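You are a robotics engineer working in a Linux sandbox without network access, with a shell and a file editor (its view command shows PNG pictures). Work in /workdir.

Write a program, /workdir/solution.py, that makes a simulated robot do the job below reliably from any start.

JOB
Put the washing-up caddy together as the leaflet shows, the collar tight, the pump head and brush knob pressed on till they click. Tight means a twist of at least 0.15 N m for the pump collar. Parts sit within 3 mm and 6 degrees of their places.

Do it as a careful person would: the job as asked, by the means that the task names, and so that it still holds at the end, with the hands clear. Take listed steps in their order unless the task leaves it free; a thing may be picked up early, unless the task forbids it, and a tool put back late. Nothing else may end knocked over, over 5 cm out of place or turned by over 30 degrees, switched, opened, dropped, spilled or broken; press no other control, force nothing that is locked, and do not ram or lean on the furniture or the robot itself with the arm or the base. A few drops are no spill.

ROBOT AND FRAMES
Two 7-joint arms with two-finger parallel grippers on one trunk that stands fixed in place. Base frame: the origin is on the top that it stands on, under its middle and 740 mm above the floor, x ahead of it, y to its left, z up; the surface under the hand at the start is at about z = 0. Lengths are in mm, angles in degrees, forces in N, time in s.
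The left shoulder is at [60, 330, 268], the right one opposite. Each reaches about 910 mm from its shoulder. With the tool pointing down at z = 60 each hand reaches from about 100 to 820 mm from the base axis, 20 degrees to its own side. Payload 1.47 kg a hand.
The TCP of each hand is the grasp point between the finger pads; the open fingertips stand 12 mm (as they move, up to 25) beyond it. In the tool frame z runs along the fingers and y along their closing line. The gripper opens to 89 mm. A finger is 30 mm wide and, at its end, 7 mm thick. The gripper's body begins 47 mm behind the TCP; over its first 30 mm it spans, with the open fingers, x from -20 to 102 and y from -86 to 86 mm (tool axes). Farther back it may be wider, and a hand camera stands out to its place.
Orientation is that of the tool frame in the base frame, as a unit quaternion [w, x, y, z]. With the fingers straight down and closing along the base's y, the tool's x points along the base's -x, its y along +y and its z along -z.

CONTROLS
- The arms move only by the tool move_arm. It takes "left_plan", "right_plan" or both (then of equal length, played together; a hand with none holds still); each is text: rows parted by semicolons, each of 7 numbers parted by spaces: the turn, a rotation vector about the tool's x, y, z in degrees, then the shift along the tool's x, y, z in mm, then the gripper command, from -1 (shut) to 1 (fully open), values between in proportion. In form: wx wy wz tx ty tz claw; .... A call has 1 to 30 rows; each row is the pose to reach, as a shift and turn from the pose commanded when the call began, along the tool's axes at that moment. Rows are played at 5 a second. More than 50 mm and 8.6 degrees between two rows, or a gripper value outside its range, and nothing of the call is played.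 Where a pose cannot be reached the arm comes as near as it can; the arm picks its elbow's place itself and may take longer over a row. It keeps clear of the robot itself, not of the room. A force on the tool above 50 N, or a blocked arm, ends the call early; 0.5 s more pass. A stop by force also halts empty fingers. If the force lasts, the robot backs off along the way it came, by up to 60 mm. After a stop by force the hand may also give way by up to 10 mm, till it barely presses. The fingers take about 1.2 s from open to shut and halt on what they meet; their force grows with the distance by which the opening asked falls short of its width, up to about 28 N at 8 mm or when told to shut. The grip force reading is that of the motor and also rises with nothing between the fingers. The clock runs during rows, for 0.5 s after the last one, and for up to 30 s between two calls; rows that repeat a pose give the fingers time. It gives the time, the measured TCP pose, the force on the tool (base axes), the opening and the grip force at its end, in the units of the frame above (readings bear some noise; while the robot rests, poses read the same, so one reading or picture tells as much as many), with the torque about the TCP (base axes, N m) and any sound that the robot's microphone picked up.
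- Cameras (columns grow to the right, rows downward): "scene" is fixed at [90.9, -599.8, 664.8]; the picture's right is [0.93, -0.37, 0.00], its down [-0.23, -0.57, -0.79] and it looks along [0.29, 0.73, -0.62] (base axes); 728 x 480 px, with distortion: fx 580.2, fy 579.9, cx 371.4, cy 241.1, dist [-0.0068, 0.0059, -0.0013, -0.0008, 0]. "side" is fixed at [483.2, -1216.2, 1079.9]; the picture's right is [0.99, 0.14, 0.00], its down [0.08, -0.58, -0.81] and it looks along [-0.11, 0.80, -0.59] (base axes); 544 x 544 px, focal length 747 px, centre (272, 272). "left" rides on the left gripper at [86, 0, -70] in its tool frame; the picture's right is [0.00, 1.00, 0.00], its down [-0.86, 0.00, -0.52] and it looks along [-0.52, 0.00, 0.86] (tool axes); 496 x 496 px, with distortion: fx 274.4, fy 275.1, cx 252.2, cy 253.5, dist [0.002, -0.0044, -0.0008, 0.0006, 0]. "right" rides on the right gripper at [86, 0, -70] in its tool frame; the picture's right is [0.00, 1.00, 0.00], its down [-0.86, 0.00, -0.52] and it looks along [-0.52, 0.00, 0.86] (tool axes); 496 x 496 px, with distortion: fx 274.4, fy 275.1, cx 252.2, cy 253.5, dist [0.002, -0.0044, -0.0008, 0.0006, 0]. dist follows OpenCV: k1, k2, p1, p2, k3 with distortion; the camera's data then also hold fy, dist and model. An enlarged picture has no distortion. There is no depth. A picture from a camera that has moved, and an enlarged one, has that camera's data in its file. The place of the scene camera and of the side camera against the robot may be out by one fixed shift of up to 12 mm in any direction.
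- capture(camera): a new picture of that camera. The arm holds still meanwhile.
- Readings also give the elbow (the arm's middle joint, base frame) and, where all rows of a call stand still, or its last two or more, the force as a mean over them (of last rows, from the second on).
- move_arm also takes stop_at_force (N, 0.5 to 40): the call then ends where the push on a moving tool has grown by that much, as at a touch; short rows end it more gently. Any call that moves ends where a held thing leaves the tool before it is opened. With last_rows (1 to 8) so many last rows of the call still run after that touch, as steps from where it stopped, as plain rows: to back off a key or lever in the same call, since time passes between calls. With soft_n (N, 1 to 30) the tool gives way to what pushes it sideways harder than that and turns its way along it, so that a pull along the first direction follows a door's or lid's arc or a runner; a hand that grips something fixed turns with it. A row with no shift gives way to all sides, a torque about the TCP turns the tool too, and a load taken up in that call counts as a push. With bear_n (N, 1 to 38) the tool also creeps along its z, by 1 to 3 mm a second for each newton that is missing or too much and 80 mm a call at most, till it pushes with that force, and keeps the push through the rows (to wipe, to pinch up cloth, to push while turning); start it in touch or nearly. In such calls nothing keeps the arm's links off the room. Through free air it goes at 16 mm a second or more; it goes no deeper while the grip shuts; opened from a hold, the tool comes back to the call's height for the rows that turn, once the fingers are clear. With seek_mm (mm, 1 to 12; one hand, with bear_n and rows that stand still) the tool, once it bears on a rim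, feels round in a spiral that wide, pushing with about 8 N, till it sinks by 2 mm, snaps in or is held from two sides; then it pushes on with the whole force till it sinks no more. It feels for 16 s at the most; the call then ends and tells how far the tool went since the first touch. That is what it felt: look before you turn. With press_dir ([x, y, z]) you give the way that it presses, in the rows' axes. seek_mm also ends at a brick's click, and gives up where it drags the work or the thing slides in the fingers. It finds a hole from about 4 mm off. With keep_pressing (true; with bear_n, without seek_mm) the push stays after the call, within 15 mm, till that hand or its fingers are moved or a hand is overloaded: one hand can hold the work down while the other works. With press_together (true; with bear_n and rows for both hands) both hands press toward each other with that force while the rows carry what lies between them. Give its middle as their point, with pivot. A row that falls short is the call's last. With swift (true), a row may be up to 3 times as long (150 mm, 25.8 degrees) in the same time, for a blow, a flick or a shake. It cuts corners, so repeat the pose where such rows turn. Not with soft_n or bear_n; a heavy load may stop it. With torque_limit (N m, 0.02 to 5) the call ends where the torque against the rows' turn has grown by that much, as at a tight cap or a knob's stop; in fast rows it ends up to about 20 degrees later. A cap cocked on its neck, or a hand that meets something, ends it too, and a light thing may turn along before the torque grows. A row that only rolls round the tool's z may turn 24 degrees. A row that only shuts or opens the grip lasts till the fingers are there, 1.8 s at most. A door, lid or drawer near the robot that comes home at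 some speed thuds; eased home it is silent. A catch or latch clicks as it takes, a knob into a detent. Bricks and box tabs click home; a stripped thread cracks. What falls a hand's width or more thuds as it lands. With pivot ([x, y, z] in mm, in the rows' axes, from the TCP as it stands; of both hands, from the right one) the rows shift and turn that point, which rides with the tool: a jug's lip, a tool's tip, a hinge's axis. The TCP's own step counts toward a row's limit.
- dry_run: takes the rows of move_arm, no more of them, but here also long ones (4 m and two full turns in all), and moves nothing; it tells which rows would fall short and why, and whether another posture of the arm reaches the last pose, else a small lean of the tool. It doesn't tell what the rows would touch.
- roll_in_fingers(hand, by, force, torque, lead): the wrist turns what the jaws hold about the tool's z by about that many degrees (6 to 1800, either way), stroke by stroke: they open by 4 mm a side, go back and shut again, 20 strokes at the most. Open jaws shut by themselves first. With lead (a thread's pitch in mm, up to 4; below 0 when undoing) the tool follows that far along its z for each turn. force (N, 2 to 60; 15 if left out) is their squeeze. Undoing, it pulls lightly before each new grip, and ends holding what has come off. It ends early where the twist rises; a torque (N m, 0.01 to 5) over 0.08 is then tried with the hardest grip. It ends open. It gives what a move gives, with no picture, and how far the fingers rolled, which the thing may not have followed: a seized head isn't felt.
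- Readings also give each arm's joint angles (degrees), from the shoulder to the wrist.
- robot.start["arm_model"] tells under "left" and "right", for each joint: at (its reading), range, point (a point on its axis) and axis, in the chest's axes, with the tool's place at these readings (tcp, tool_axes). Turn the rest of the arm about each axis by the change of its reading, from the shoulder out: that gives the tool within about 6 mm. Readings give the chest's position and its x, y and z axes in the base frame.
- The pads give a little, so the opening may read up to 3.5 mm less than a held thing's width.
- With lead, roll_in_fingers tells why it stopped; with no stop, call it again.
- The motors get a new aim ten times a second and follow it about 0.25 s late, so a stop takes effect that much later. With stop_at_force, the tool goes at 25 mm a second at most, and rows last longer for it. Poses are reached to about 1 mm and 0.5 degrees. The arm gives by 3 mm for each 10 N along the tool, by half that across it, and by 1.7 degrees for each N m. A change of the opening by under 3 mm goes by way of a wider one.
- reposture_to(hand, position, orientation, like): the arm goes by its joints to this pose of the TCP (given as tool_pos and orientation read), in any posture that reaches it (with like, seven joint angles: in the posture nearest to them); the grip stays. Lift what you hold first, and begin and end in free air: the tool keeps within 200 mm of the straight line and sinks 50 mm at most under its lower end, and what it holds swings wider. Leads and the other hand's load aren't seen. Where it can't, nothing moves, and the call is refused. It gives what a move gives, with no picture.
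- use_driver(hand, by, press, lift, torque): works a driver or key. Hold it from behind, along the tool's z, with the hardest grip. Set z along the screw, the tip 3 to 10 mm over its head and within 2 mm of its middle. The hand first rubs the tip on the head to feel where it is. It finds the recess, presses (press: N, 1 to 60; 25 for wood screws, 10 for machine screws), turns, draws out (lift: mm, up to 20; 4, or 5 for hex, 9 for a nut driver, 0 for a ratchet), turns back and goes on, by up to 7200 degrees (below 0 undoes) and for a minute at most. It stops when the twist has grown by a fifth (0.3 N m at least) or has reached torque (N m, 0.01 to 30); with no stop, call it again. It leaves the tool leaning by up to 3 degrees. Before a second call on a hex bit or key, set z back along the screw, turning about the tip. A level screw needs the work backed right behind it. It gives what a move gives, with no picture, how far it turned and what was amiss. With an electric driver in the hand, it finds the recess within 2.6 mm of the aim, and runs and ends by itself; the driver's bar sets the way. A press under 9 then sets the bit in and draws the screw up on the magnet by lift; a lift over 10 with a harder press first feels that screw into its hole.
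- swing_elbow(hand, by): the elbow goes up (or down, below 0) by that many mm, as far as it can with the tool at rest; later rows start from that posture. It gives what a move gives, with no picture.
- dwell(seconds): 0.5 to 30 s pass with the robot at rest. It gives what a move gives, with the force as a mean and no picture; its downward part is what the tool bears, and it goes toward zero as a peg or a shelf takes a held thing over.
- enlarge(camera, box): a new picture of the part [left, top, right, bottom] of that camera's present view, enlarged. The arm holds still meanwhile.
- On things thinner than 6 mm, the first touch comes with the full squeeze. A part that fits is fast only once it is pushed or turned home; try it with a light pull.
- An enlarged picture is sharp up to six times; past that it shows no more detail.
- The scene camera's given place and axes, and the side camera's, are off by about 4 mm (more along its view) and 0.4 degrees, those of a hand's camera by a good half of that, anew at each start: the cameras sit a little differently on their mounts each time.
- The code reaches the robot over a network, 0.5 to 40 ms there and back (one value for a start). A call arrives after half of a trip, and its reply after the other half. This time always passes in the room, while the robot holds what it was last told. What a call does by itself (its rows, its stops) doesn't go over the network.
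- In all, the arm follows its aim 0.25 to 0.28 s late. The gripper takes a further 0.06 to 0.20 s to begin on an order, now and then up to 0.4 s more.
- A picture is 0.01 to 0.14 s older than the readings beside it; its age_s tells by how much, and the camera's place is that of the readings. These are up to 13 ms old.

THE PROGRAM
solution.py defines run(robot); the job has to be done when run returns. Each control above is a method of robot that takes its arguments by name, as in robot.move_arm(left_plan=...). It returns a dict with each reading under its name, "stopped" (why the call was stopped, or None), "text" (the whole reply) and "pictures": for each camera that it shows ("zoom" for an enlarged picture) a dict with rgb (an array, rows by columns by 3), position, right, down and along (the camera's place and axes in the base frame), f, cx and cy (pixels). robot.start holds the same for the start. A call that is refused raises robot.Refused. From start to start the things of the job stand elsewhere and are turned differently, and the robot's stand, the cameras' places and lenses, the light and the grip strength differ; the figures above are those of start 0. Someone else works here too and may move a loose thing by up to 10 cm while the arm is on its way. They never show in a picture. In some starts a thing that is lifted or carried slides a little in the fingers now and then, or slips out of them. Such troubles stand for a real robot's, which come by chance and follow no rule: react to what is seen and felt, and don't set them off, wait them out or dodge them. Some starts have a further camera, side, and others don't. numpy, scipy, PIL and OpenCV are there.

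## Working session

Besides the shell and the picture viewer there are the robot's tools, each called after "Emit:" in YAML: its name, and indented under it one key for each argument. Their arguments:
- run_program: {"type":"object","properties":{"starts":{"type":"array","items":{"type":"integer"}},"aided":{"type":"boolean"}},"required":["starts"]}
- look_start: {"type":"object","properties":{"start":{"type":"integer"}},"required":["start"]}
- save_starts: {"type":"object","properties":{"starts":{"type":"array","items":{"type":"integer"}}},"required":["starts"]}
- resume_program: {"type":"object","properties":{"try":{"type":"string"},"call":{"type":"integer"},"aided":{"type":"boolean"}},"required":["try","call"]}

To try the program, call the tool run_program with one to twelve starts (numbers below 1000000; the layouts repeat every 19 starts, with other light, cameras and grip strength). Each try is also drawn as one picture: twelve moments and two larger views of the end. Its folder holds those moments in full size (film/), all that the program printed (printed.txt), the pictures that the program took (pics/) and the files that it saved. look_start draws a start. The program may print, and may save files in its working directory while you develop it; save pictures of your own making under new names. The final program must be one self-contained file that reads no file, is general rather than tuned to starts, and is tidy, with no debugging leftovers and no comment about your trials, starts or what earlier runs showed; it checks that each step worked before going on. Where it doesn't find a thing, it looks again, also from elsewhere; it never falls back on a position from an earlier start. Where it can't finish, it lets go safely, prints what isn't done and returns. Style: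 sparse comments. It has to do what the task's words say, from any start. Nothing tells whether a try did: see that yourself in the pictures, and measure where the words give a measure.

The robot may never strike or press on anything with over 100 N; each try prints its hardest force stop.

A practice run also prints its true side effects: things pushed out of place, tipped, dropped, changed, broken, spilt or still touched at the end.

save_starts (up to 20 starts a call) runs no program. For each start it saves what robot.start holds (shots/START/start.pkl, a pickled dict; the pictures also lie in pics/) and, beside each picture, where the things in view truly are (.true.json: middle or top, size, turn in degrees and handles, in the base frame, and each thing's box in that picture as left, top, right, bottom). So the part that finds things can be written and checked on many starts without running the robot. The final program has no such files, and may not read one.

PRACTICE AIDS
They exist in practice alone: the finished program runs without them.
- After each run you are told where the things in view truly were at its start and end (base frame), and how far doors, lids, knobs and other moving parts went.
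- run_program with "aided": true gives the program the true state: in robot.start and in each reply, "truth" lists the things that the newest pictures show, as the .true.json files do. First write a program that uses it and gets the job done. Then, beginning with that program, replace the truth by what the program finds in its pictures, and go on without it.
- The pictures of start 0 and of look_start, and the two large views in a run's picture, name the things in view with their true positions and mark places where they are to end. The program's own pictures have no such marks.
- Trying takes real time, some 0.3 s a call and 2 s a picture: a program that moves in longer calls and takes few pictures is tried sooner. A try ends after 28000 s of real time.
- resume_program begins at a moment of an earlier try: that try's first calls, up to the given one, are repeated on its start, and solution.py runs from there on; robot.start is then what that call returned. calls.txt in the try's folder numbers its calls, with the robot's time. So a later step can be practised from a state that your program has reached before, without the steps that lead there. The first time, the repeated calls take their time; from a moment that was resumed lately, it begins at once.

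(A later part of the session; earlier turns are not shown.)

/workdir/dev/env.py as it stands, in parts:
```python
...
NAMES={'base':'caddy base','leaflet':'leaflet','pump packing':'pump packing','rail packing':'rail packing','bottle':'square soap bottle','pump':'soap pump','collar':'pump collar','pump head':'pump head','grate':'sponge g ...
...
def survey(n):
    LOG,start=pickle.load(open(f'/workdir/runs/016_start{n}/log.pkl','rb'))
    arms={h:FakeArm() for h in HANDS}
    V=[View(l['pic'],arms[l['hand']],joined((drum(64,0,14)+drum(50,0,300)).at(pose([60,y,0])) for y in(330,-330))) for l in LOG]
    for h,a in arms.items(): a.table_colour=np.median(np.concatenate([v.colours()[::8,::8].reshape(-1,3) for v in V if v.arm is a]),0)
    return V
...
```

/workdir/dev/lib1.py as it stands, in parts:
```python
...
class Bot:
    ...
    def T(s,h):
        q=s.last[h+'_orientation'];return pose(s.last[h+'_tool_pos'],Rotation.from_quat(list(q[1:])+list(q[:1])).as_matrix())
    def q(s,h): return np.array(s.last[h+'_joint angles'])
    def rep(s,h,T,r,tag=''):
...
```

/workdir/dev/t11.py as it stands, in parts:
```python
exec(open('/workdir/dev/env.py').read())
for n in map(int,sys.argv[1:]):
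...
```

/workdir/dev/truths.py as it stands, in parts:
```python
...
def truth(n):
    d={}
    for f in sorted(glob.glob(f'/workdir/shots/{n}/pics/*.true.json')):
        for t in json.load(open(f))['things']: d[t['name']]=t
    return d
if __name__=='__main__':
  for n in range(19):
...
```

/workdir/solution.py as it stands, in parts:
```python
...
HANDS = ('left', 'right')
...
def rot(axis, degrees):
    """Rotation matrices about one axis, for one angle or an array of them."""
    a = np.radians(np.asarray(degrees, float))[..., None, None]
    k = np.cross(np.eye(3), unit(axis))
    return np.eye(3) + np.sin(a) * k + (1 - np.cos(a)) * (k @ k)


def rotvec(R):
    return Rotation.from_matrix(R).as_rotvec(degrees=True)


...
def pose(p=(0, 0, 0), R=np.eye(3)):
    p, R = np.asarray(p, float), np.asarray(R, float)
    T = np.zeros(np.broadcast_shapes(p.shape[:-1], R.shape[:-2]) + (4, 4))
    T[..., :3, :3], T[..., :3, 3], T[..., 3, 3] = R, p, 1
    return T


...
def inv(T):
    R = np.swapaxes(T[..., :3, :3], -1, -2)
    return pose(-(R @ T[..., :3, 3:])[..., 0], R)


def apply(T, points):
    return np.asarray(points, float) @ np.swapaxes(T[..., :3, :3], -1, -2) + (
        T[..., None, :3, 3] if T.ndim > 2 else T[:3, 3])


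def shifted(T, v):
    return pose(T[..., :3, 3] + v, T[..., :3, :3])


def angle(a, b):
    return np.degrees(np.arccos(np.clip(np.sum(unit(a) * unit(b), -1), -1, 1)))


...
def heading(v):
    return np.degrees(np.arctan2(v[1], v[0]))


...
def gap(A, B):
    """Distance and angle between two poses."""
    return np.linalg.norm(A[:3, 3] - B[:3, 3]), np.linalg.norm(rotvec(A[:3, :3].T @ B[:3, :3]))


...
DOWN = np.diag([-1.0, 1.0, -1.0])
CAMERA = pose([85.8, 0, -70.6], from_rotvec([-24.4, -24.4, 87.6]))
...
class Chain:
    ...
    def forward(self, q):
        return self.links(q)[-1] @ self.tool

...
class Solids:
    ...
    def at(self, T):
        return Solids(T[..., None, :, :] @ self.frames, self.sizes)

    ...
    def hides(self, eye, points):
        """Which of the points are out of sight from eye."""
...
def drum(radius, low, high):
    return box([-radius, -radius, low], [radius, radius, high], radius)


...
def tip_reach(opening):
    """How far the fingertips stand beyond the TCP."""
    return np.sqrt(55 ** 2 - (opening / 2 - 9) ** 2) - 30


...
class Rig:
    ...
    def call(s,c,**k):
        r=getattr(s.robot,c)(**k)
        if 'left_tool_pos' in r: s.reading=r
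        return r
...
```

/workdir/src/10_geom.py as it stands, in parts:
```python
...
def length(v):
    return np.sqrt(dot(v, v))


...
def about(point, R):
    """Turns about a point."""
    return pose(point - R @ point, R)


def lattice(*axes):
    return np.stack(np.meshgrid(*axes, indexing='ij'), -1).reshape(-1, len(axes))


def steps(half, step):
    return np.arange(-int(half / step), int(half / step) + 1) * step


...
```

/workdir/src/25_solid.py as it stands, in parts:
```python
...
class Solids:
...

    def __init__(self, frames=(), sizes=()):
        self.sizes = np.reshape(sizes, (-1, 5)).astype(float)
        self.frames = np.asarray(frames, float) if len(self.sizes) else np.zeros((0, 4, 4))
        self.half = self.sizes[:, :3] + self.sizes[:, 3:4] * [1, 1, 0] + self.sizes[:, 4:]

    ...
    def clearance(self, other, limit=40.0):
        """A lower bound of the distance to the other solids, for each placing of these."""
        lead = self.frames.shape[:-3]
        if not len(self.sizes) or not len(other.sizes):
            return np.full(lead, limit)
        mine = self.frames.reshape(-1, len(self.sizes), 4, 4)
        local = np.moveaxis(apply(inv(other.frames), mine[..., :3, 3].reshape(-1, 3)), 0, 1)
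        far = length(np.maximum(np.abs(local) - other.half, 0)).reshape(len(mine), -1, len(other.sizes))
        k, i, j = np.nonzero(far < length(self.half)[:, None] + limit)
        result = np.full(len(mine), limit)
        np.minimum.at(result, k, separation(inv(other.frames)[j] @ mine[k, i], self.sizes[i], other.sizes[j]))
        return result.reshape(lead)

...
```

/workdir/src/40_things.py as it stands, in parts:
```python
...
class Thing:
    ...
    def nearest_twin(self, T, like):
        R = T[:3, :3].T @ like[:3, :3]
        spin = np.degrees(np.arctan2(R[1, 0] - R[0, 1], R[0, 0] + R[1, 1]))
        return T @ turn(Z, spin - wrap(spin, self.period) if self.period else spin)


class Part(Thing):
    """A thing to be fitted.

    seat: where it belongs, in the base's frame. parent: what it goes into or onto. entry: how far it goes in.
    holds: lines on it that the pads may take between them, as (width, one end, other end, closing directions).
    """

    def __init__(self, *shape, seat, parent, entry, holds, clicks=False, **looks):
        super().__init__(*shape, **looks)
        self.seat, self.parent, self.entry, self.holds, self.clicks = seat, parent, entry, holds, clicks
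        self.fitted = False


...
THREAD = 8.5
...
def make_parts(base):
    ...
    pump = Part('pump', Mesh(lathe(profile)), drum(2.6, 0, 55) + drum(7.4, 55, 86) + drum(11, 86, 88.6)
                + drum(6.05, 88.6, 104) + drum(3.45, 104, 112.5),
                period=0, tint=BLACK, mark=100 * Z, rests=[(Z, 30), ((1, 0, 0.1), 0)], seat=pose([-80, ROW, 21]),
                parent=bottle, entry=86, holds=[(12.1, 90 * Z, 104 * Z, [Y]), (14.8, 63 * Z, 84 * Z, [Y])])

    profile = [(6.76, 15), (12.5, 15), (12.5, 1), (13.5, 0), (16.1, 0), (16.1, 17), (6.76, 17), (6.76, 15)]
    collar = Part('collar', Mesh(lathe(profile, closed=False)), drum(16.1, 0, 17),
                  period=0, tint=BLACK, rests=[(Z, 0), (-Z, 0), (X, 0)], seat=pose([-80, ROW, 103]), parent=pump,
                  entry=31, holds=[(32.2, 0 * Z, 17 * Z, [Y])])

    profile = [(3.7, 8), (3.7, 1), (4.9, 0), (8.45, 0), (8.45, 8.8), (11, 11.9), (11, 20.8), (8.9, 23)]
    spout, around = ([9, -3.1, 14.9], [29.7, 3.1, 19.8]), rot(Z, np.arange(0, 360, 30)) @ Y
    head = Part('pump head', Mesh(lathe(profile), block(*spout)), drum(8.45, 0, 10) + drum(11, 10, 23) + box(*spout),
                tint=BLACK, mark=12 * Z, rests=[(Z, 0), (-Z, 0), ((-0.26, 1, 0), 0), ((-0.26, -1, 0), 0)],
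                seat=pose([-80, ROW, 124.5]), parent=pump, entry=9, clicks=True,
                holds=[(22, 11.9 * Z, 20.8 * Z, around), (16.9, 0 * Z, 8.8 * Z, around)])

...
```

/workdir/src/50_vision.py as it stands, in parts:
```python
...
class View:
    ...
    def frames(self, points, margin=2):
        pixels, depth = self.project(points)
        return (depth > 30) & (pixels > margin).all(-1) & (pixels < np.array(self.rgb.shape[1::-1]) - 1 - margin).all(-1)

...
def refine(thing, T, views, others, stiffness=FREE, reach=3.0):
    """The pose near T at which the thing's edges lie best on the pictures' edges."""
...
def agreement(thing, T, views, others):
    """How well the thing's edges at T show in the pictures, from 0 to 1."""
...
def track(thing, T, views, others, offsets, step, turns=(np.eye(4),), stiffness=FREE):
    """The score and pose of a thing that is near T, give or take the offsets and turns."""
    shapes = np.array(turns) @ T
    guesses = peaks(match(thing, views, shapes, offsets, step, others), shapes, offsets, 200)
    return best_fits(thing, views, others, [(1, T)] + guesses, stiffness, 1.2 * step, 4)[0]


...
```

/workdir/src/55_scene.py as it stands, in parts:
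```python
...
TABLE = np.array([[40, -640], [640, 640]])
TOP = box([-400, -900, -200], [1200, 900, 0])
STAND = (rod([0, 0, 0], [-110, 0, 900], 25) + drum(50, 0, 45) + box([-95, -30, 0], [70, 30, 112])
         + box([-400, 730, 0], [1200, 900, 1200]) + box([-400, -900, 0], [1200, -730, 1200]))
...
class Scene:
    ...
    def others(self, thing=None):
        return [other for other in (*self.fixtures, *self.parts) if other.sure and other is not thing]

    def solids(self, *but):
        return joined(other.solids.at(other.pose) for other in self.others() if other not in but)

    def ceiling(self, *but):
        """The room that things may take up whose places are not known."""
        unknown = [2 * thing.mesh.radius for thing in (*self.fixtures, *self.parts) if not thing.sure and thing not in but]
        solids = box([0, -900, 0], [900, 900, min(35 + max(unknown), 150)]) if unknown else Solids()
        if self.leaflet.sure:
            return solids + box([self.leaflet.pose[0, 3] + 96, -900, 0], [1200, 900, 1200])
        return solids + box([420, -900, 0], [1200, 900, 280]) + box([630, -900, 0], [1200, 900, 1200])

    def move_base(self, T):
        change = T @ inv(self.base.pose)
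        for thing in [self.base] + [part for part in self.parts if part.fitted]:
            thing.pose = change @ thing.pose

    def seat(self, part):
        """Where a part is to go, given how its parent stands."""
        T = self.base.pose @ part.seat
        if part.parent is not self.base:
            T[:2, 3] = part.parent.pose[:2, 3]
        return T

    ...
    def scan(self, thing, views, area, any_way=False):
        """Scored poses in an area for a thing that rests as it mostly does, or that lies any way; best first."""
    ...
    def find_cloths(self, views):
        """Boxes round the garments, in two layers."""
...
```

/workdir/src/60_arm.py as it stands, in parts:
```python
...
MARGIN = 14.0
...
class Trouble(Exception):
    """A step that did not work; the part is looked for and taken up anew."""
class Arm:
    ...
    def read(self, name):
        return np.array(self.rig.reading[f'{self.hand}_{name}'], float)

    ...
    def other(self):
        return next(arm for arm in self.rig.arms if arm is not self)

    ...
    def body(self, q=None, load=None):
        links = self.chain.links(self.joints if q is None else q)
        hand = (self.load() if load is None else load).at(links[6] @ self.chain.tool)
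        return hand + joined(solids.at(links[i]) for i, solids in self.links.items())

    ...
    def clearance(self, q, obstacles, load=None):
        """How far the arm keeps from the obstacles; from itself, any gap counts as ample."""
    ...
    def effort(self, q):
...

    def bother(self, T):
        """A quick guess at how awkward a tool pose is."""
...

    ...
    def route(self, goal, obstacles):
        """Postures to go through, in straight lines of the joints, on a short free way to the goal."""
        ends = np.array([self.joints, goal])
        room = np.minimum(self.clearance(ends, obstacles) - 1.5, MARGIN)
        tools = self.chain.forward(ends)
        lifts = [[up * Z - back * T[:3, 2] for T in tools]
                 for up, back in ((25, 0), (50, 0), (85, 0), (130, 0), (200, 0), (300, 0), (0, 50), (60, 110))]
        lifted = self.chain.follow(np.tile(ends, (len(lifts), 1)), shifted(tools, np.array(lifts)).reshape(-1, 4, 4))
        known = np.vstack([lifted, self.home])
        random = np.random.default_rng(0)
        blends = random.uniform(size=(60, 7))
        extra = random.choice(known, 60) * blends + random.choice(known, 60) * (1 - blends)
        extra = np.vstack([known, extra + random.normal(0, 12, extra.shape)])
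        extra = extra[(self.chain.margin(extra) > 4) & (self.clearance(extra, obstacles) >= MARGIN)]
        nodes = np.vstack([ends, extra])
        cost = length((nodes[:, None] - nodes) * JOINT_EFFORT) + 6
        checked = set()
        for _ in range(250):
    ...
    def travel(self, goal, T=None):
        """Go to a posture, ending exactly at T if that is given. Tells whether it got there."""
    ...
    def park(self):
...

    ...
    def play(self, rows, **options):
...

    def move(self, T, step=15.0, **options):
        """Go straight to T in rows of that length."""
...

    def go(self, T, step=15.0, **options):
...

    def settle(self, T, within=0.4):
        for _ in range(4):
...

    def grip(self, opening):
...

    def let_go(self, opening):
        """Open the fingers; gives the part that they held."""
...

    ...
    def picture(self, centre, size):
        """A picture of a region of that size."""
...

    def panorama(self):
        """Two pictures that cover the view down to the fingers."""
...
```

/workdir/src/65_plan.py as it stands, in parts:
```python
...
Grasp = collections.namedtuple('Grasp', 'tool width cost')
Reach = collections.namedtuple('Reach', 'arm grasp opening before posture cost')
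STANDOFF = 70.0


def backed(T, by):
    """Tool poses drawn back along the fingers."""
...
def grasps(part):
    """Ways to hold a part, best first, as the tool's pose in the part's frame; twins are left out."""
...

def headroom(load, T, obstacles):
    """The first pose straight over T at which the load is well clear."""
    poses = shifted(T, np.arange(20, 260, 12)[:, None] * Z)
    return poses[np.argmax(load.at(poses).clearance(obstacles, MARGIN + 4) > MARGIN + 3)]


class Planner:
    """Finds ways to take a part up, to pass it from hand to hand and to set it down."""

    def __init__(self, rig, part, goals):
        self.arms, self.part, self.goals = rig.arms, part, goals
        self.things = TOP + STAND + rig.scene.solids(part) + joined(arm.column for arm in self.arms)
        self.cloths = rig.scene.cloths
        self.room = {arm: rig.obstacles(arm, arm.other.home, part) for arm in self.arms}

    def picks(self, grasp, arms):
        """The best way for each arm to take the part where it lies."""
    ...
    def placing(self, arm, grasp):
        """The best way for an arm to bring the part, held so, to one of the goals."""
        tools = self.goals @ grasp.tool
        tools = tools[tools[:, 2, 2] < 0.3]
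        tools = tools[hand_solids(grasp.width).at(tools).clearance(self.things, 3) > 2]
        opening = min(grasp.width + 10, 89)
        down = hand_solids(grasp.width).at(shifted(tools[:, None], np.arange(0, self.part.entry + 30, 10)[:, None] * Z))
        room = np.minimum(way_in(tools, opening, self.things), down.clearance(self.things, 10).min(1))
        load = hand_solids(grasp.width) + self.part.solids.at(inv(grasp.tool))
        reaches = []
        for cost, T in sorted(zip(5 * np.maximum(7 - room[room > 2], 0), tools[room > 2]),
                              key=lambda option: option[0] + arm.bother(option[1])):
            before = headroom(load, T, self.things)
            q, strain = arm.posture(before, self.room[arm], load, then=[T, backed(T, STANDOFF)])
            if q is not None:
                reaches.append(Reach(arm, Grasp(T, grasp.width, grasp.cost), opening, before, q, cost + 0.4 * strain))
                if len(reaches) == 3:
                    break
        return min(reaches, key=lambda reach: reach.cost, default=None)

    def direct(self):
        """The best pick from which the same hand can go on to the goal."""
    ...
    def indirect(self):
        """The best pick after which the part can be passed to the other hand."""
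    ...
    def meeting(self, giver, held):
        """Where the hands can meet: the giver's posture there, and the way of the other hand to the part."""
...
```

```bash
cd /workdir && python - <<'E'
s=open('src/65_plan.py').read()
a=s.index("def headroom");b=s.index("class Planner")
s=s[:a]+'''def way_out(load, T, obstacles, ways=(Z,)):
    """The nearest pose at which the load is well clear, on the straight way from T that scrapes least."""
    distances, ends = np.arange(0, 220, 10), []
    for way in ways:
        poses = shifted(T, distances[:, None] * way)
        room = load.at(poses).clearance(obstacles, MARGIN + 4)
        end = np.argmax(room >= room.max() - 1)
        scraping = np.maximum(min(room[0], 2) - room[:end + 1], 0).sum()
        ends.append((distances[end] + 20 * scraping - 10 * room[end], poses[end]))
    return min(ends, key=lambda end: end[0])[1]


'''+s[b:]
s=s.replace("before = headroom(load, T, self.things)","before = way_out(load, shifted(T, (self.part.entry + HOVER) * Z), self.things + self.cloths)")
s=s.replace("STANDOFF = 70.0\n","STANDOFF, HOVER = 70.0, 14.0\n")
s=s.replace("self.room = {arm: rig.obstacles(arm, arm.other.home, part) for arm in self.arms}","self.room = {arm: rig.obstacles(arm, parked=True, but=[part]) for arm in self.arms}")
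open('src/65_plan.py','w').write(s)
s=open('src/60_arm.py').read()
s=s.replace('''                 for up, back in ((25, 0), (50, 0), (85, 0), (130, 0), (200, 0), (300, 0), (0, 50), (60, 110))]
''','''                 for up, back in ((25, 0), (50, 0), (85, 0), (130, 0), (200, 0), (300, 0), (0, 50), (60, 110))]
        if room.min() < MARGIN:
            lifts += [2 * [rot(Z, a) @ [35, 0, 25]] for a in range(0, 360, 45)]
''')
open('src/60_arm.py','w').write(s)
s=open('src/40_things.py').read()
s=s.replace('''    seat: where it belongs, in the base's frame. parent: what it goes into or onto. entry: how far it goes in.
''','''    seat: where it belongs, in the base's frame. parent: what it goes into or onto.
    entry: how far it goes in; snug: how much of that is a close fit, if not all.
''').replace("entry, holds, clicks=False, **looks","entry, holds, snug=None, clicks=False, **looks").replace("        self.fitted = False\n","        self.snug, self.fitted = snug or entry, False\n").replace("entry=31, holds","entry=31, snug=8, holds")
open('src/40_things.py','w').write(s)
E
cat > src/70_rig.py <<'E'


# ---------------------------------------------------------------- looking for things

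SEEN, PLAIN = 0.36, 0.48
SURVEYS = ([(320, 500, -60), (290, 260, -10), (360, 20, 20)],
           [(430, 440, 0), (250, 430, -120), (300, 150, -90), (250, 60, -170), (440, 150, -30)])


class Lost(Exception):
    """A thing that the job needs is nowhere to be seen."""


def square(centre, half):
    return np.array([centre[:2] - half, centre[:2] + half])


def outer_points(thing, T):
    vertices = thing.mesh.vertices
    return apply(T, vertices[np.linspace(0, len(vertices) - 1, 40).astype(int)])


class Rig:
    """The robot, and what it knows of the table."""

    def __init__(self, robot):
        self.robot, self.reading, self.scene = robot, robot.start, Scene()
        self.arms = [Arm(self, hand) for hand in HANDS]

    def call(self, control, **arguments):
        reply = getattr(self.robot, control)(**arguments)
        if 'left_tool_pos' in reply:
            self.reading = reply
        return reply

    def check_holds(self):
        for arm in self.arms:
            if arm.part and arm.width < arm.held_width / 2:
                part, arm.part = arm.part, None
                part.pose = arm.tool @ arm.grasp
                raise Trouble(f'the {part.name} slipped out of the fingers')

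    def obstacles(self, arm, parked=False, but=()):
        but = [*but, *(each.part for each in self.arms)]
        return (TOP + STAND + self.scene.solids(*but) + self.scene.cloths + self.scene.ceiling(*but)
                + arm.other.column + arm.other.body(arm.other.home if parked else None))

    def free_arms(self, point):
        return sorted((arm for arm in self.arms if not arm.part), key=lambda arm: -arm.side * point[1])

    def look(self, arm, points, targets, apart=(), elevation=55, distance=200):
        """Brings a camera to where it sees the points, from another side than the given places do."""
        centre, obstacles = (points.min(0) + points.max(0)) / 2, self.obstacles(arm)
        blinds = arm.other.blinds() + arm.column + STAND + self.scene.solids(*targets) + self.scene.cloths
        tools, costs = [], []
        for azimuth, high in itertools.product(range(0, 360, 20), (25, 35, 45, 57, 70, 82)):
            R = rot(Z, azimuth + 180) @ DOWN @ rot(Y, high - 70)
            out = rot(Z, azimuth) @ rot(Y, -high) @ X
            cost = (250 * blinds.hides(centre + distance * out, points).mean() + abs(high - elevation)
                    + sum(2.5 * max(65 - angle(out, eye - centre), 0) for eye in apart))
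            for further in (0, 60, 130):
                T = pose(centre + (distance + further) * out - R @ CAMERA[:3, 3], R)
                tools.append(T)
                costs.append(cost + 0.2 * further + 0.04 * length(T[:3, 3] - arm.tool[:3, 3]) + 0.5 * arm.bother(T))
        free = arm.load().at(np.array(tools)).clearance(obstacles, MARGIN + 1) > MARGIN
        options = []
        for k in filter(free.__getitem__, np.argsort(costs)):
            if len(options) >= 3 and costs[k] + 15 > min(option[0] for option in options):
                break
            q, strain = arm.posture(tools[k], obstacles)
            if q is not None:
                options.append((costs[k] + 0.25 * strain, q))
        return any(arm.travel(q) for _, q in sorted(options, key=lambda option: option[0])[:4])

    def inspect(self, points, size, targets, count=2, arms=None, **where):
        """Pictures of the points from different sides."""
        centre, views = (points.min(0) + points.max(0)) / 2, []
        for arm in arms or self.free_arms(centre):
            if not arm.other.part:
                arm.other.park()
            while len(views) < count and self.look(arm, points, targets, [view.eye for view in views], **where):
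                views.append(arm.picture(centre, size))
            if len(views) == count:
                break
        return views

    def survey(self, places):
        views = []
        for arm in self.free_arms(Y):
            if not arm.other.part:
                arm.other.park()
            for x, y, yaw in places:
                q, _ = arm.posture(pose([x, y * arm.side, 385], rot(Z, yaw * arm.side) @ DOWN), self.obstacles(arm))
                if q is not None and arm.travel(q):
                    views += arm.panorama()
            if arm.table_colour is None:
                colours = [view.colours()[::8, ::8].reshape(-1, 3) for view in views if view.arm is arm]
                arm.table_colour = np.median(np.vstack(colours), 0)
        return views

    def confirm(self, thing, T):
        """Takes a close look at a place, and notes how the thing lies if it is there."""
        scene, size = self.scene, 2 * thing.mesh.radius + 50
        views = self.inspect(outer_points(thing, T), size, [thing], distance=max(200, size))
        area = square(apply(T, thing.mark), 16)
        fits = scene.scan(thing, views, area)
        if isinstance(thing, Part):
            loose = [refine(thing, T, views, scene.others(thing)) for _, T in fits[:2]]
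            loose = [(agreement(thing, T, views, scene.others(thing)), T) for T in loose]
            fits += [(score - 0.04, T) for score, T in loose + scene.scan(thing, views, area, any_way=True)]
        score, T = max(fits, key=lambda fit: fit[0], default=(0, None))
        note('confirm', thing, score, T, views=views)
        if score > SEEN:
            scene.put(thing, T)
        return thing.sure

    def search(self, thing, views, area, trust=np.inf):
        """Looks for a thing in these pictures, and goes to see the likeliest places unless one scores over trust."""
        tried = []
        for any_way in (False, True)[:1 + isinstance(thing, Part)]:
            fits = self.scene.scan(thing, views, area, any_way)
            for score, T in fits:
                middle = apply(T, thing.mesh.middle)
                if score < 0.25 or len(tried) >= 2 + 2 * any_way:
                    break
                if all(length(middle - other) > 20 for other in tried):
                    tried.append(middle)
                    note('search', thing, score, T)
                    if score > trust and not any_way:
                        self.scene.put(thing, T)
                    if thing.sure or self.confirm(thing, T):
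                        return True
        return False

    def locate(self, thing):
        """Finds a thing anew: near where it last was, else on the whole table."""
        thing.sure = False
        if thing.pose is not None:
            centre = thing.middle * [1, 1, 0] + 20 * Z
            around = centre + lattice(steps(90, 45), steps(90, 45), [20])
            views = self.inspect(around, 330 + thing.mesh.radius, [], elevation=75, distance=300)
            if self.search(thing, views, square(centre, 150)):
                return
        if not any(self.search(thing, self.survey(places), TABLE) for places in SURVEYS[::-1]):
            raise Lost(f'the {thing.name} is not to be found')

    def calibrate(self, survey):
        base = self.scene.base
        for _ in range(3):
            views = [view for view in survey if view.frames(outer_points(base, base.pose)).mean() > 0.7]
            for arm in self.arms:
                views += self.inspect(outer_points(base, base.pose), 260, [base], 3, [arm], distance=230)
            miss = calibrate(self.arms, base, views, self.scene.others(base))
            note('calibrated', base, miss, base.pose, views=views)
            if miss < 0.5:
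                return
            survey = []
            self.locate(base)
        raise Lost('the pictures of the base do not agree')

    def take_stock(self):
        """Finds everything on the table."""
        scene = self.scene
        for arm in self.arms:
            arm.move(shifted(arm.tool, max(370 - arm.tool[2, 3], 0) * Z), 30)
            arm.grip(89)
        views = self.survey(SURVEYS[0])
        for thing in (scene.leaflet, scene.base, *scene.packings, *scene.parts):
            areas = [TABLE]
            if thing is scene.leaflet:
                areas = [TABLE * [0, 0.6] + [[420, 0], [720, 0]]]
            elif thing in scene.parts[4:]:
                areas.insert(0, square(scene.packings[1].middle, 130))
            if not any(self.search(thing, views, area, PLAIN) for area in areas):
                self.locate(thing)
            if thing is scene.base:
                self.calibrate(views)
        scene.find_cloths(views)
E
cat > src/80_job.py <<'E'


# ---------------------------------------------------------------- the job

class Job(Rig):
    def planner(self, part):
        return Planner(self, part, self.scene.seat(part) @ part.twins)

    @staticmethod
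    def held(arm):
        return Grasp(inv(arm.grasp), arm.held_width, 0)

    def come_near(self, reach):
        if not reach.arm.part:
            reach.arm.grip(reach.opening)
        if not reach.arm.travel(reach.posture, reach.before):
            raise Trouble(f'the {reach.arm.hand} arm finds no way to its work')

    def close_on(self, reach, T):
        """Brings the open fingers round the part, which is at T, and shuts them."""
        arm, tool = reach.arm, T @ reach.grasp.tool
        arm.go(backed(tool, 32), 12)
        arm.go(backed(tool, 4), 5, stop_at_force=6)
        arm.go(tool, 2, stop_at_force=6)
        if gap(arm.tool, tool)[0] > 2:
            raise Trouble('the fingers met something on their way')
        arm.grip(0)
        if abs(arm.width - reach.grasp.width) > min(4, reach.grasp.width / 2):
            arm.grip(reach.opening)
            raise Trouble('the fingers did not close on the part')

    def take(self, part, reach):
        """Takes hold of a part that lies still, after a last look at it."""
        arm, planned = reach.arm, part.pose
        arm.other.park()
        self.come_near(reach)
        view = arm.picture(part.middle, 2 * part.mesh.radius + 30)
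        score, T = track(part, planned, [view], self.scene.others(part), lattice(steps(5, 1.25), steps(5, 1.25), [0]), 1.25,
                         about(part.middle, rot(Z, steps(6, 3))), RESTING)
        note('take', part, score, T, views=[view])
        part.sure = False
        if score < SEEN:
            raise Trouble(f'the {part.name} is not where it was')
        part.pose = part.nearest_twin(T, planned)
        off, turned = gap(part.pose @ reach.grasp.tool, planned @ reach.grasp.tool)
        if off > 3 or turned > 5:
            part.sure = True
            raise Trouble(f'the {part.name} lies differently')
        self.close_on(reach, part.pose)

    @staticmethod
    def hold(arm, part, T):
        grasp = inv(arm.tool) @ T
        arm.part, arm.grasp, arm.held_width = part, grasp, arm.width

    def pick(self, part):
        planner = self.planner(part)
        reach = planner.direct() or planner.indirect()
        if not reach:
            part.sure = False
            raise Trouble(f'there is no way to grasp the {part.name}')
        note('pick', part, reach.grasp.cost, reach.before, reach=reach)
        self.take(part, reach)
        arm = reach.arm
        self.hold(arm, part, part.pose)
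        arm.go(way_out(arm.load(), shifted(arm.tool, 25 * Z), planner.things + planner.cloths), 6)

    def measure_grasp(self, arm, views):
        """Finds how the part sits in the fingers now."""
        part, tool, others = arm.part, arm.tool, self.scene.others()
        expected, pads = tool @ arm.grasp, apply(tool, (tip_reach(arm.width) - 8) * Z)
        for slide, step, swings, rolls in ((3, 1.0, steps(6, 3), [0]), (16, 2.0, steps(42, 6), steps(20, 10))):
            turns = about(pads, (rot(tool[:3, 1], swings)[:, None] @ rot(tool[:3, 2], rolls)).reshape(-1, 3, 3))
            offsets = lattice(steps(slide, step), steps(2, step), steps(slide, step)) @ tool[:3, :3].T
            score, T = track(part, expected, views, others, offsets, step, turns)
            if score > PLAIN:
                break
        note('in hand', part, score, T, views=views, was=expected)
        if score > SEEN:
            arm.grasp = inv(tool) @ part.nearest_twin(T, expected)
        return score > SEEN

    def hand_over(self, giver):
        part, taker = giver.part, giver.other
        taker.park()
        posture, reach = self.planner(part).meeting(giver, self.held(giver))
        if not reach or not giver.travel(posture):
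            return False
        note('hand over', part, reach.grasp.cost, reach.before, reach=reach)
        planned = giver.grasp
        self.come_near(reach)
        middle = apply(giver.tool @ planned, part.mesh.middle)
        if not self.measure_grasp(giver, [arm.picture(middle, 2 * part.mesh.radius + 40) for arm in self.arms]):
            return False
        off, turned = gap(planned @ reach.grasp.tool, giver.grasp @ reach.grasp.tool)
        if off > 3 or turned > 4:
            raise Trouble(f'the {part.name} has shifted in the fingers')
        self.close_on(reach, giver.tool @ giver.grasp)
        giver.let_go(min(giver.held_width + 14, 89))
        self.hold(taker, part, part.pose)
        giver.go(backed(giver.tool, 60), 8)
        return True

    def put_down(self, arm):
        """Lays what the hand holds on a free spot of the table."""
        part, load = arm.part, arm.load()
        if not arm.other.part:
            arm.other.park()
        spots = lattice(np.arange(180, 500, 30), steps(480, 30), [0])
        spots = spots[drum(part.mesh.radius + 30, 1, 100).at(pose(spots)).clearance(self.scene.solids() + self.scene.cloths) > 0]
        spots = spots[np.argsort(length(spots - [300, 200 * arm.side, 0]))[:6]]
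        down = rot(Z, np.arange(0, 360, 45)) @ DOWN
        depth = max(tip_reach(arm.width), apply(arm.grasp, part.mesh.vertices)[:, 2].max())
        goals = pose(spots[:, None] + (depth + 5) * Z, down).reshape(-1, 4, 4) @ arm.grasp
        reach = Planner(self, part, goals).placing(arm, self.held(arm))
        if not reach:
            raise Trouble(f'there is no room to put the {part.name} down')
        self.come_near(reach)
        arm.move(shifted(reach.grasp.tool, -12 * Z), 5, stop_at_force=4)
        arm.let_go(min(arm.held_width + 20, 89))
        arm.go(backed(arm.tool, STANDOFF), 10)

    def watch(self, arm, part, lift):
        """Pictures from both hands of a part that is that far over its seat, and of what is under it."""
        middle = apply(self.scene.seat(part), (part.entry + lift) / 2 * Z)
        size = max(2 * part.mesh.radius + 40, part.entry + lift + 50, 110 * (part.parent is self.scene.base))
        return [each.picture(middle + 0.3 * part.mesh.middle[2] * Z, size) for each in (arm, arm.other)]

    def aim(self, arm):
        """Measures the part in the hand and what it goes into; gives the tool's pose with the part in its seat."""
        part, scene = arm.part, self.scene
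        parent, views = part.parent, self.watch(arm, part, part.entry + HOVER)
        part.pose, part.sure = arm.tool @ arm.grasp, True
        score, T = track(parent, parent.pose, views, scene.others(parent), lattice(steps(4, 1), steps(4, 1), [0]), 1.0,
                         stiffness=RESTING)
        part.sure = False
        note('parent', parent, score, T, views=views, was=parent.pose)
        if score < SEEN:
            scene.base.sure = False
            raise Trouble(f'the {parent.name} is not where it was')
        scene.put(parent, parent.nearest_twin(T, parent.pose))
        if self.measure_grasp(arm, views):
            return part.nearest_twin(scene.seat(part), arm.tool @ arm.grasp) @ inv(arm.grasp)
        return None

    def insert(self, arm, tool, feel):
        """Lowers the held part into its seat and pushes it home. Tells whether it went in."""
        part = arm.part
        mouth = shifted(tool, (part.snug + 2) * Z)
        arm.settle(shifted(tool, (part.entry + 5) * Z), 1.0)
        if not arm.move(mouth, 3, stop_at_force=5)['stopped']:
            arm.settle(mouth, 0.25)
            arm.move(shifted(tool, -3 * Z), 2 if part.snug < 50 else 3, stop_at_force=5)
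        short = lambda: arm.tool[2, 3] - tool[2, 3]
        note('lowered', part, short(), arm.tool, was=tool)
        if feel and short() > max(part.snug - 3, 2):
            arm.play(np.zeros((3, 6)), bear_n=10, seek_mm=3, press_dir=(-arm.tool[2, :3]).tolist())
            arm.move(shifted(arm.tool, -(short() + 3) * Z), 3, stop_at_force=5)
            note('felt', part, short(), arm.tool, was=tool)
        if part.name != 'collar' and short() < part.snug + (1 if part.clicks else -3):
            reply = arm.move(shifted(arm.tool, -(short() + 9) * Z), 2, stop_at_force=22 if part.clicks else 12)
            note('pushed', part, short(), arm.tool, was=tool)
        return short() < 2

    def place(self, arm, reach):
        part, helper = arm.part, arm.other
        helper.park()
        helper.grip(89)
        self.come_near(reach)
        tool = reach.grasp.tool
        for attempt in range(3):
            arm.move(shifted(tool, (part.entry + HOVER) * Z), 6, stop_at_force=6)
            if attempt == 0:
                seat = self.scene.seat(part)
                points = np.vstack([outer_points(part, shifted(seat, lift * Z)) for lift in (part.entry, part.entry + HOVER)])
                points = points[points[:, 2] < seat[2, 3] + part.entry + HOVER + 25]
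                if not self.look(helper, points, [part.parent], [apply(arm.tool, CAMERA[:3, 3])], elevation=33):
                    raise Trouble(f'the {helper.hand} hand finds no place to watch from')
            planned, tool = tool, self.aim(arm)
            if tool is None:
                self.withdraw(arm)
                return self.put_down(arm)
            if np.greater(gap(tool, planned), (4, 4)).any():
                raise Trouble(f'the {part.name} has shifted in the fingers')
            if self.insert(arm, tool, feel=attempt > 0):
                arm.let_go(reach.opening)
                arm.go(backed(arm.tool, STANDOFF), 8)
                return self.verify(part, self.watch(arm, part, 0))
        raise Trouble(f'the {part.name} does not go in')

    def verify(self, part, views):
        """Notes whether the part is where it was just left."""
        score, T = track(part, part.pose, views, self.scene.others(part), lattice(*3 * [steps(3, 1)]), 1.0)
        note('verify', part, score, T, views=views, was=self.scene.seat(part))
        if score < SEEN:
            raise Trouble(f'the {part.name} is not in its seat')
        self.scene.put(part, T)

    def tighten(self, collar):
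        planner = self.planner(collar)
        upright = (grasp for grasp in grasps(collar) if grasp.tool[2, 2] < -0.999 and length(grasp.tool[:2, 3]) < 0.1
                   and grasp.tool[2, 3] - tip_reach(grasp.width) > 2.5)
        collar.pose = pose(collar.pose[:3, 3])
        reach = min(planner.picks(next(upright), self.arms), key=lambda reach: reach.cost, default=None)
        if not reach:
            raise Trouble('neither hand reaches the collar')
        self.take(collar, reach)
        arm, start = reach.arm, reach.arm.tool[2, 3]
        for _ in range(3):
            reply = arm.call('roll_in_fingers', hand=arm.hand, by=720, force=15, torque=TIGHT, lead=3)
            note('rolled', collar, start - arm.tool[2, 3], arm.tool, text=reply['stopped'])
            if reply['stopped']:
                break
        collar.pose = shifted(collar.pose, (arm.tool[2, 3] - start) * Z)
        arm.grip(reach.opening + 6)
        arm.go(backed(arm.tool, STANDOFF), 10)
        self.verify(collar, self.inspect(outer_points(collar, collar.pose), 80, [collar], arms=[arm], elevation=35))
        self.tight = 'torque' in str(reply['stopped'])

    def withdraw(self, arm):
        obstacles = self.obstacles(arm)
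        if arm.load().at(arm.tool).clearance(obstacles) < MARGIN:
            ways = (Z,) if arm.part else (-arm.tool[:3, 2], Z)
            arm.move(way_out(arm.load(), arm.tool, obstacles, ways), 8)

    def is_seated(self, part, drop=0.0):
        seat = shifted(self.scene.base.pose @ part.seat, -drop * Z)
        off, turned = gap(part.nearest_twin(part.pose, seat), seat)
        return off < 2.6 and turned < 4.5 and (not part.clicks or part.pose[2, 3] - seat[2, 3] < 1.5)

    def advance(self, part):
        """Does the next thing that brings a part toward its seat."""
        scene = self.scene
        arm = next((arm for arm in self.arms if arm.part is part), None)
        if not scene.base.sure:
            self.locate(scene.base)
        elif arm:
            reach = self.planner(part).placing(arm, self.held(arm))
            if reach:
                self.place(arm, reach)
            elif not self.hand_over(arm):
                self.withdraw(arm.other)
                self.put_down(arm)
        elif not part.sure:
            self.locate(part)
        elif part.name != 'collar' and self.is_seated(part):
            scene.fit(part, 0)
        elif part.name == 'collar' and self.tight and self.is_seated(part, THREAD):
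            scene.fit(part, THREAD)
        elif part.name == 'collar' and any(self.is_seated(part, drop) for drop in (0, 3, 6, THREAD)):
            self.tighten(part)
        else:
            self.pick(part)

    def persist(self, action, done, tries):
        for _ in range(tries):
            if done():
                return True
            try:
                action()
            except (Trouble, self.robot.Refused) as trouble:
                print(f'Trying again: {trouble}')
                self.recover()
        return done()

    def recover(self):
        for arm in sorted(2 * self.arms, key=lambda arm: arm.part is not None):
            try:
                self.withdraw(arm)
            except (Trouble, self.robot.Refused) as trouble:
                print(f'While drawing back: {trouble}')

    def assemble(self):
        self.tight = False
        self.take_stock()
        for part in self.scene.parts:
            if not self.persist(lambda: self.advance(part), lambda: part.fitted, 24):
                return

    def finish(self):
        self.recover()
        for arm in self.arms:
            self.persist(lambda: self.put_down(arm), lambda: not arm.part, 2)
        for arm in self.arms:
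            self.persist(arm.park, lambda: arm.effort(arm.home) <= 12, 2)


TIGHT = 0.25


def run(robot):
    job = Job(robot)
    try:
        job.assemble()
    except (Lost, Trouble, robot.Refused) as reason:
        print(f'Stopping: {reason}')
    job.finish()
    missing = [part.name for part in job.scene.parts if not part.fitted]
    print(f'Not done: {", ".join(missing)}' if missing else 'The caddy is put together.')
E
python - <<'E'
s=open('/workdir/src/55_scene.py').read()
a=s.index("    def move_base");b=s.index("    def seat(")
s=s[:a]+'''    def put(self, thing, T):
        """Notes where a thing is; the base takes the fitted parts along."""
        if thing is self.base:
            for part in self.parts:
                if part.fitted:
                    part.pose = T @ inv(thing.pose) @ part.pose
        thing.pose, thing.sure = T, True

    def fit(self, part, drop):
        seat = self.base.pose @ part.seat
        part.pose, part.fitted = pose([*part.pose[:2, 3], seat[2, 3] - drop], seat[:3, :3]), True

'''+s[b:]
s=s.replace("if other.sure and other is not thing]","\n                if other.sure and other is not thing and (self.base.sure or not getattr(other, 'fitted', False))]".lstrip(' '))
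s=s.replace("(*self.fixtures, *self.parts) \n","(*self.fixtures, *self.parts)\n")
open('/workdir/src/55_scene.py','w').write(s)
E
cat > dev/note.py <<'E'


import pickle,time
np.set_printoptions(precision=1,suppress=True,linewidth=170)
_N=[0];_T0=time.time();_JOB=[None]
def note(tag,thing=None,score=None,T=None,views=None,was=None,reach=None,text=None):
    if not isinstance(thing,Thing): print('#',tag,thing,score,T);return
    job=_JOB[0]
    s=f'#{_N[0]} c{job.calls} {time.time()-_T0:.0f}s {tag} {thing.name} {score:.2f}'
    if T is not None:
        if was is not None:
            if views: T=thing.nearest_twin(T,was)
            s+=f' d{T[:3,3]-was[:3,3]} r{rotvec(T[:3,:3]@was[:3,:3].T)}'
        else: s+=f' {T[:3,3]} z{np.round(T[:3,2]*100).astype(int)} x{heading(T[:3,0]):.0f}'
    if reach: s+=f' {reach.arm.hand} w{reach.grasp.width} tilt{angle(reach.grasp.tool[:3,2],-Z):.0f} c{reach.cost:.0f}'
    if text: s+=' '+text[:80]
    if tag in('lowered','felt','pushed'): s+=' '+' '.join(l[:60] for l in job.reading['text'].split('\n') if 'heard' in l)
    if tag=='calibrated': s+=str([np.r_[a.mount[:3,3],10*rotvec(a.mount[:3,:3])] for a in job.arms])
    open('notes.txt','a').write(s+'\n')
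    if views:
        pickle.dump(dict(tag=tag,name=thing.name,T=T,was=was,score=score,others={o.name:o.pose for o in job.scene.others(thing)},views=[dict(rgb=v.rgb,f=v.f,centre=v.centre,given=v.given,mount=v.arm.mount,offset=v.arm.offset,colour=v.arm.table_colour,frames=v.blinds.frames,sizes=v.blinds.sizes,hand=v.arm.hand) for v in views]),open(f'n{_N[0]}.pkl','wb'))
    _N[0]+=1
_init,_call=Rig.__init__,Rig.call
def _i(self,robot): self.calls=0;_JOB[0]=self;_init(self,robot)
def _c(self,control,**k):
    self.calls+=1;r=_call(self,control,**k)
    extra=[l[:150] for l in r['text'].split('\n') if 'heard' in l or 'reach' in l]
    if extra or (r['stopped'] and 'stop_at_force' not in k): open('notes.txt','a').write(f'   c{self.calls} {control} {str(r["stopped"])[:100]} {extra}\n')
    return r
Rig.__init__,Rig.call=_i,_c
_print=print
def print(*a):
    _print(*a);open('notes.txt','a').write('>> '+' '.join(map(str,a))+'\n')
E
cat > build.sh <<'E'
#!/bin/sh
cd /workdir && cat src/*.py dev/note.py $1 > solution.py && python -c "import ast;ast.parse(open('solution.py').read())"
E
chmod +x build.sh && ./build.sh
cat > dev/t12.py <<'E'
# offline planner test on true layouts
exec(open('/workdir/dev/env.py').read())
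for f in sorted(glob.glob('/workdir/src/[6-8]*.py')): exec(compile(open(f).read(),f,'exec'))
def note(*a,**k): pass
def true_pose(th,t):
    c=np.array(t['centre'],float);R=rot(Z,t['yaw'])
    if t['tilt']==180: R=R@rot(X,180)
    return pose(c-R@th.mesh.middle,R)
def offline(n):
    class R: start=pickle.load(open(f'/workdir/shots/{n%19}/start.pkl','rb'))
    job=Job(R);S=job.scene;t=truth(n%19)
    for a in job.arms: setq(job,a,a.home)
    for th in (*S.fixtures,*S.parts):
        if NAMES[th.name] in t: S.put(th,true_pose(th,t[NAMES[th.name]]))
    if os.path.exists(f'/workdir/runs/016_start{n}'):
        V=survey(n);S.find_cloths(V)
        for th in S.parts:
            tr=t.get(NAMES[th.name])
            if tr and tr['tilt'] not in(0,1,180):
                th.sure=False;f=S.scan(th,V,square(np.array(tr['centre']),15),any_way=tr['tilt']!=90)[0];S.put(th,f[1]);print('  ',th.name,'tilt',angle(f[1][:3,2],Z),f[0])
    return job
def setq(job,a,q):
    T=a.chain.forward(q);job.reading=dict(job.reading);job.reading[a.hand+'_joint angles']=q;job.reading[a.hand+'_tool_pos']=T[:3,3];job.reading[a.hand+'_orientation']=np.roll(Rotation.from_matrix(T[:3,:3]).as_quat(),1)
def show(r): return f'{r.arm.hand[0]} w{r.grasp.width} o{r.opening:.0f} g{r.grasp.cost:.0f} c{r.cost:.0f} z{r.before[:3,2]}' if r else None
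if __name__=='__main__':
  for n in map(int,sys.argv[1:]):
    job=offline(n);S=job.scene;print('start',n)
    for part in S.parts:
        if not part.sure: continue
        t0=time.time();P=job.planner(part);r=P.direct();s='direct'
        if not r: r=P.indirect();s='INDIRECT'
        s=f'  {part.name:10s} {len(grasps(part))} {s} {show(r)} tcp{r.grasp.tool[:3,3] if r else None}'
        if r:
            a=r.arm;job.reading[a.hand+'_width']=r.grasp.width;a.part=part;a.grasp=inv(r.grasp.tool);a.held_width=r.grasp.width;part.sure=False
            pl=P.placing(a,job.held(a))
            if pl: s+=f' | {show(pl)}'
            else:
                q,m=P.meeting(a,job.held(a));s+=f'\n       meet {show(m)} '+(f'{m.before[:3,3]} tcp{m.grasp.tool[:3,3]}' if m else '')
            a.part=None;job.reading[a.hand+'_width']=89
        part.pose=S.seat(part);part.sure=True;S.fit(part,THREAD*(part.name=='collar'))
        print(s,f'{time.time()-t0:.1f}s')
E
python dev/t12.py 31 21
```

```text
   bottle tilt 89.99402227799435 0.6992351100846372
start 31Traceback (most recent call last):
  File "/workdir/dev/t12.py", line 30, in <module>
    t0=time.time();P=job.planner(part);r=P.direct();s='direct'
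                                         ~~~~~~~~^^
  File "/workdir/src/65_plan.py", line 118, in direct
    for grasp in grasps(self.part):
                 ~~~~~~^^^^^^^^^^^
  File "/workdir/src/65_plan.py", line 35, in grasps
    good = good[palm_solids(round(width)).at(tools[good]).clearance(part.solids, 4) > 3]
                ~~~~~~~~~~~~~~~~~~~~~~~~~~~~~~~~~~~~~~~~~~~~~~~~~~~^^^^^^^^^^^^^^^^
  File "/workdir/src/25_solid.py", line 31, in clearance
    far = length(np.maximum(np.abs(local) - other.half, 0)).reshape(len(mine), -1, len(other.sizes))
ValueError: cannot reshape array of size 0 into shape (0,newaxis,2)
```

```bash
cd /workdir && python - <<'E'
s=open('src/25_solid.py').read()
s=s.replace("if not len(self.sizes) or not len(other.sizes):","if not self.frames.size or not other.frames.size:").replace("np.full(lead, limit)","np.full(lead, float(limit))").replace("np.full(len(mine), limit)","np.full(len(mine), float(limit))")
open('src/25_solid.py','w').write(s)
E
python dev/t12.py 31 21
```

```text
   bottle tilt 89.99402227799435 0.6992351100846372
start 31Traceback (most recent call last):
  File "/workdir/dev/t12.py", line 30, in <module>
    t0=time.time();P=job.planner(part);r=P.direct();s='direct'
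                                         ~~~~~~~~^^
  File "/workdir/src/65_plan.py", line 122, in direct
    for pick in self.picks(grasp, self.arms):
                ~~~~~~~~~~^^^^^^^^^^^^^^^^^^
  File "/workdir/src/65_plan.py", line 86, in picks
    q, strain = arm.posture(before, self.room[arm] + lying, hand_solids(opening), then=[T, shifted(T, 45 * Z)])
                ~~~~~~~~~~~^^^^^^^^^^^^^^^^^^^^^^^^^^^^^^^^^^^^^^^^^^^^^^^^^^^^^^^^^^^^^^^^^^^^^^^^^^^^^^^^^^^^
  File "/workdir/src/60_arm.py", line 100, in posture
    good &= self.clearance(q, obstacles, Solids()) >= MARGIN
            ~~~~~~~~~~~~~~^^^^^^^^^^^^^^^^^^^^^^^^
  File "/workdir/src/60_arm.py", line 70, in clearance
    return np.where(np.min(own, 0) > 0, free, -1)
                    ~~~~~~^^^^^^^^
    return _wrapreduction(a, np.minimum, 'min', axis, None, out,
                          keepdims=keepdims, initial=initial, where=where)
    return ufunc.reduce(obj, axis, dtype, out, **passkwargs)
           ~~~~~~~~~~~~^^^^^^^^^^^^^^^^^^^^^^^^^^^^^^^^^^^^^
ValueError: setting an array element with a sequence. The requested array has an inhomogeneous shape after 1 dimensions. The detected shape was (4,) + inhomogeneous part.
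```

```bash
cd /workdir && python - <<'E'
s=open('src/25_solid.py').read()
s=s.replace('''    def __init__(self, frames=(), sizes=()):
        self.sizes = np.reshape(sizes, (-1, 5)).astype(float)
        self.frames = np.asarray(frames, float) if len(self.sizes) else np.zeros((0, 4, 4))
''','''    def __init__(self, frames=np.zeros((0, 4, 4)), sizes=()):
        self.frames, self.sizes = np.asarray(frames, float), np.reshape(sizes, (-1, 5)).astype(float)
''')
open('src/25_solid.py','w').write(s)
E
python dev/t12.py 31 21
```

```text
   bottle tilt 89.99402227799435 0.6992351100846372
start 31
  bottle     527 direct l w51.4 o65 g25 c40 z[ 0.75  0.43 -0.5 ] tcp[ 8.45  0.   80.14] | l w51.4 o61 g0 c13 z[-0.35 -0.35 -0.87] 1.3s
  pump       363 direct l w12.1 o26 g2 c14 z[ 0. -0. -1.] tcp[ -0.    -0.   114.92] | l w12.1 o22 g0 c30 z[ 0. -0. -1.] 0.3s
  collar     996 direct l w32.2 o46 g5 c22 z[ 0. -0. -1.] tcp[-0.   -0.   26.04] | l w32.2 o42 g0 c31 z[ 0. -0. -1.] 0.3s
  pump head  3676 INDIRECT r w16.9 o31 g156 c25 z[ 0. -0. -1.] tcp[  0.    0.  -16.6]
       meet l w22 o36 g18 c245 z[ 0. -1. -0.] [309.01  94.31 192.41] tcp[-0.    0.   35.81] 9.1s
  grate      1160 direct r w2.6 o17 g27 c28 z[-0.5   0.   -0.87] tcp[-0.   -8.73 37.12] | r w2.6 o13 g0 c29 z[ 0.35  0.35 -0.87] 3.1s
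  brush head 433 direct r w47 o61 g0 c24 z[ 0.  0. -1.] tcp[ 0.   -0.   39.55] | r w47 o57 g0 c33 z[ 0.  0. -1.] 0.3s
  knob       922 direct r w36 o50 g0 c17 z[ 0.  0. -1.] tcp[-0.   -0.   36.76] | r w36 o46 g0 c20 z[ 0.  0. -1.] 0.2s
  rail       4913 direct r w6 o20 g0 c7 z[-0. -0. -1.] tcp[  0.     0.   140.37] | r w6 o16 g0 c10 z[-0. -0. -1.] 0.3s
start 21
  bottle     527 direct l w51.4 o65 g0 c30 z[ 0.  0. -1.] tcp[-0.   0.  77.9] | l w51.4 o61 g0 c9 z[-0. -0. -1.] 0.4s
  pump       363 direct l w12.1 o26 g2 c15 z[ 0. -0. -1.] tcp[ -0.    -0.   114.92] | l w12.1 o22 g0 c30 z[ 0. -0. -1.] 0.3s
  collar     996 INDIRECT l w32.2 o46 g125 c63 z[ 0.    0.71 -0.71] tcp[  1.75   6.52 -13.8 ]
       meet r w32.2 o46 g37 c170 z[-0.28  0.92 -0.28] [323.69 -77.55 213.91] tcp[ 3.63 -0.97 22.54] 158.1s
  pump head  3676 direct l w22 o36 g0 c13 z[-0.  0. -1.] tcp[-0.    0.   34.31] | l w22 o32 g0 c9 z[ 0. -0. -1.] 0.7s
  grate      1160 direct l w2.6 o17 g11 c21 z[ 0.09 -0.24 -0.97] tcp[ 0.    2.71 32.1 ] | l w2.6 o13 g0 c34 z[ 0.26  0.01 -0.97] 0.7s
  brush head 433 direct r w47 o61 g0 c14 z[ 0. -0. -1.] tcp[-0.    0.   39.55] | r w47 o57 g0 c26 z[ 0.  0. -1.] 0.3s
  knob       922 direct r w36 o50 g0 c18 z[ 0.  0. -1.] tcp[ 0.   -0.   36.76] | r w36 o46 g0 c13 z[ 0.  0. -1.] 0.3s
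  rail       4913 direct r w6 o20 g0 c6 z[-0. -0. -1.] tcp[  0.     0.   140.37] | r w6 o16 g0 c9 z[-0. -0. -1.] 0.4s
```

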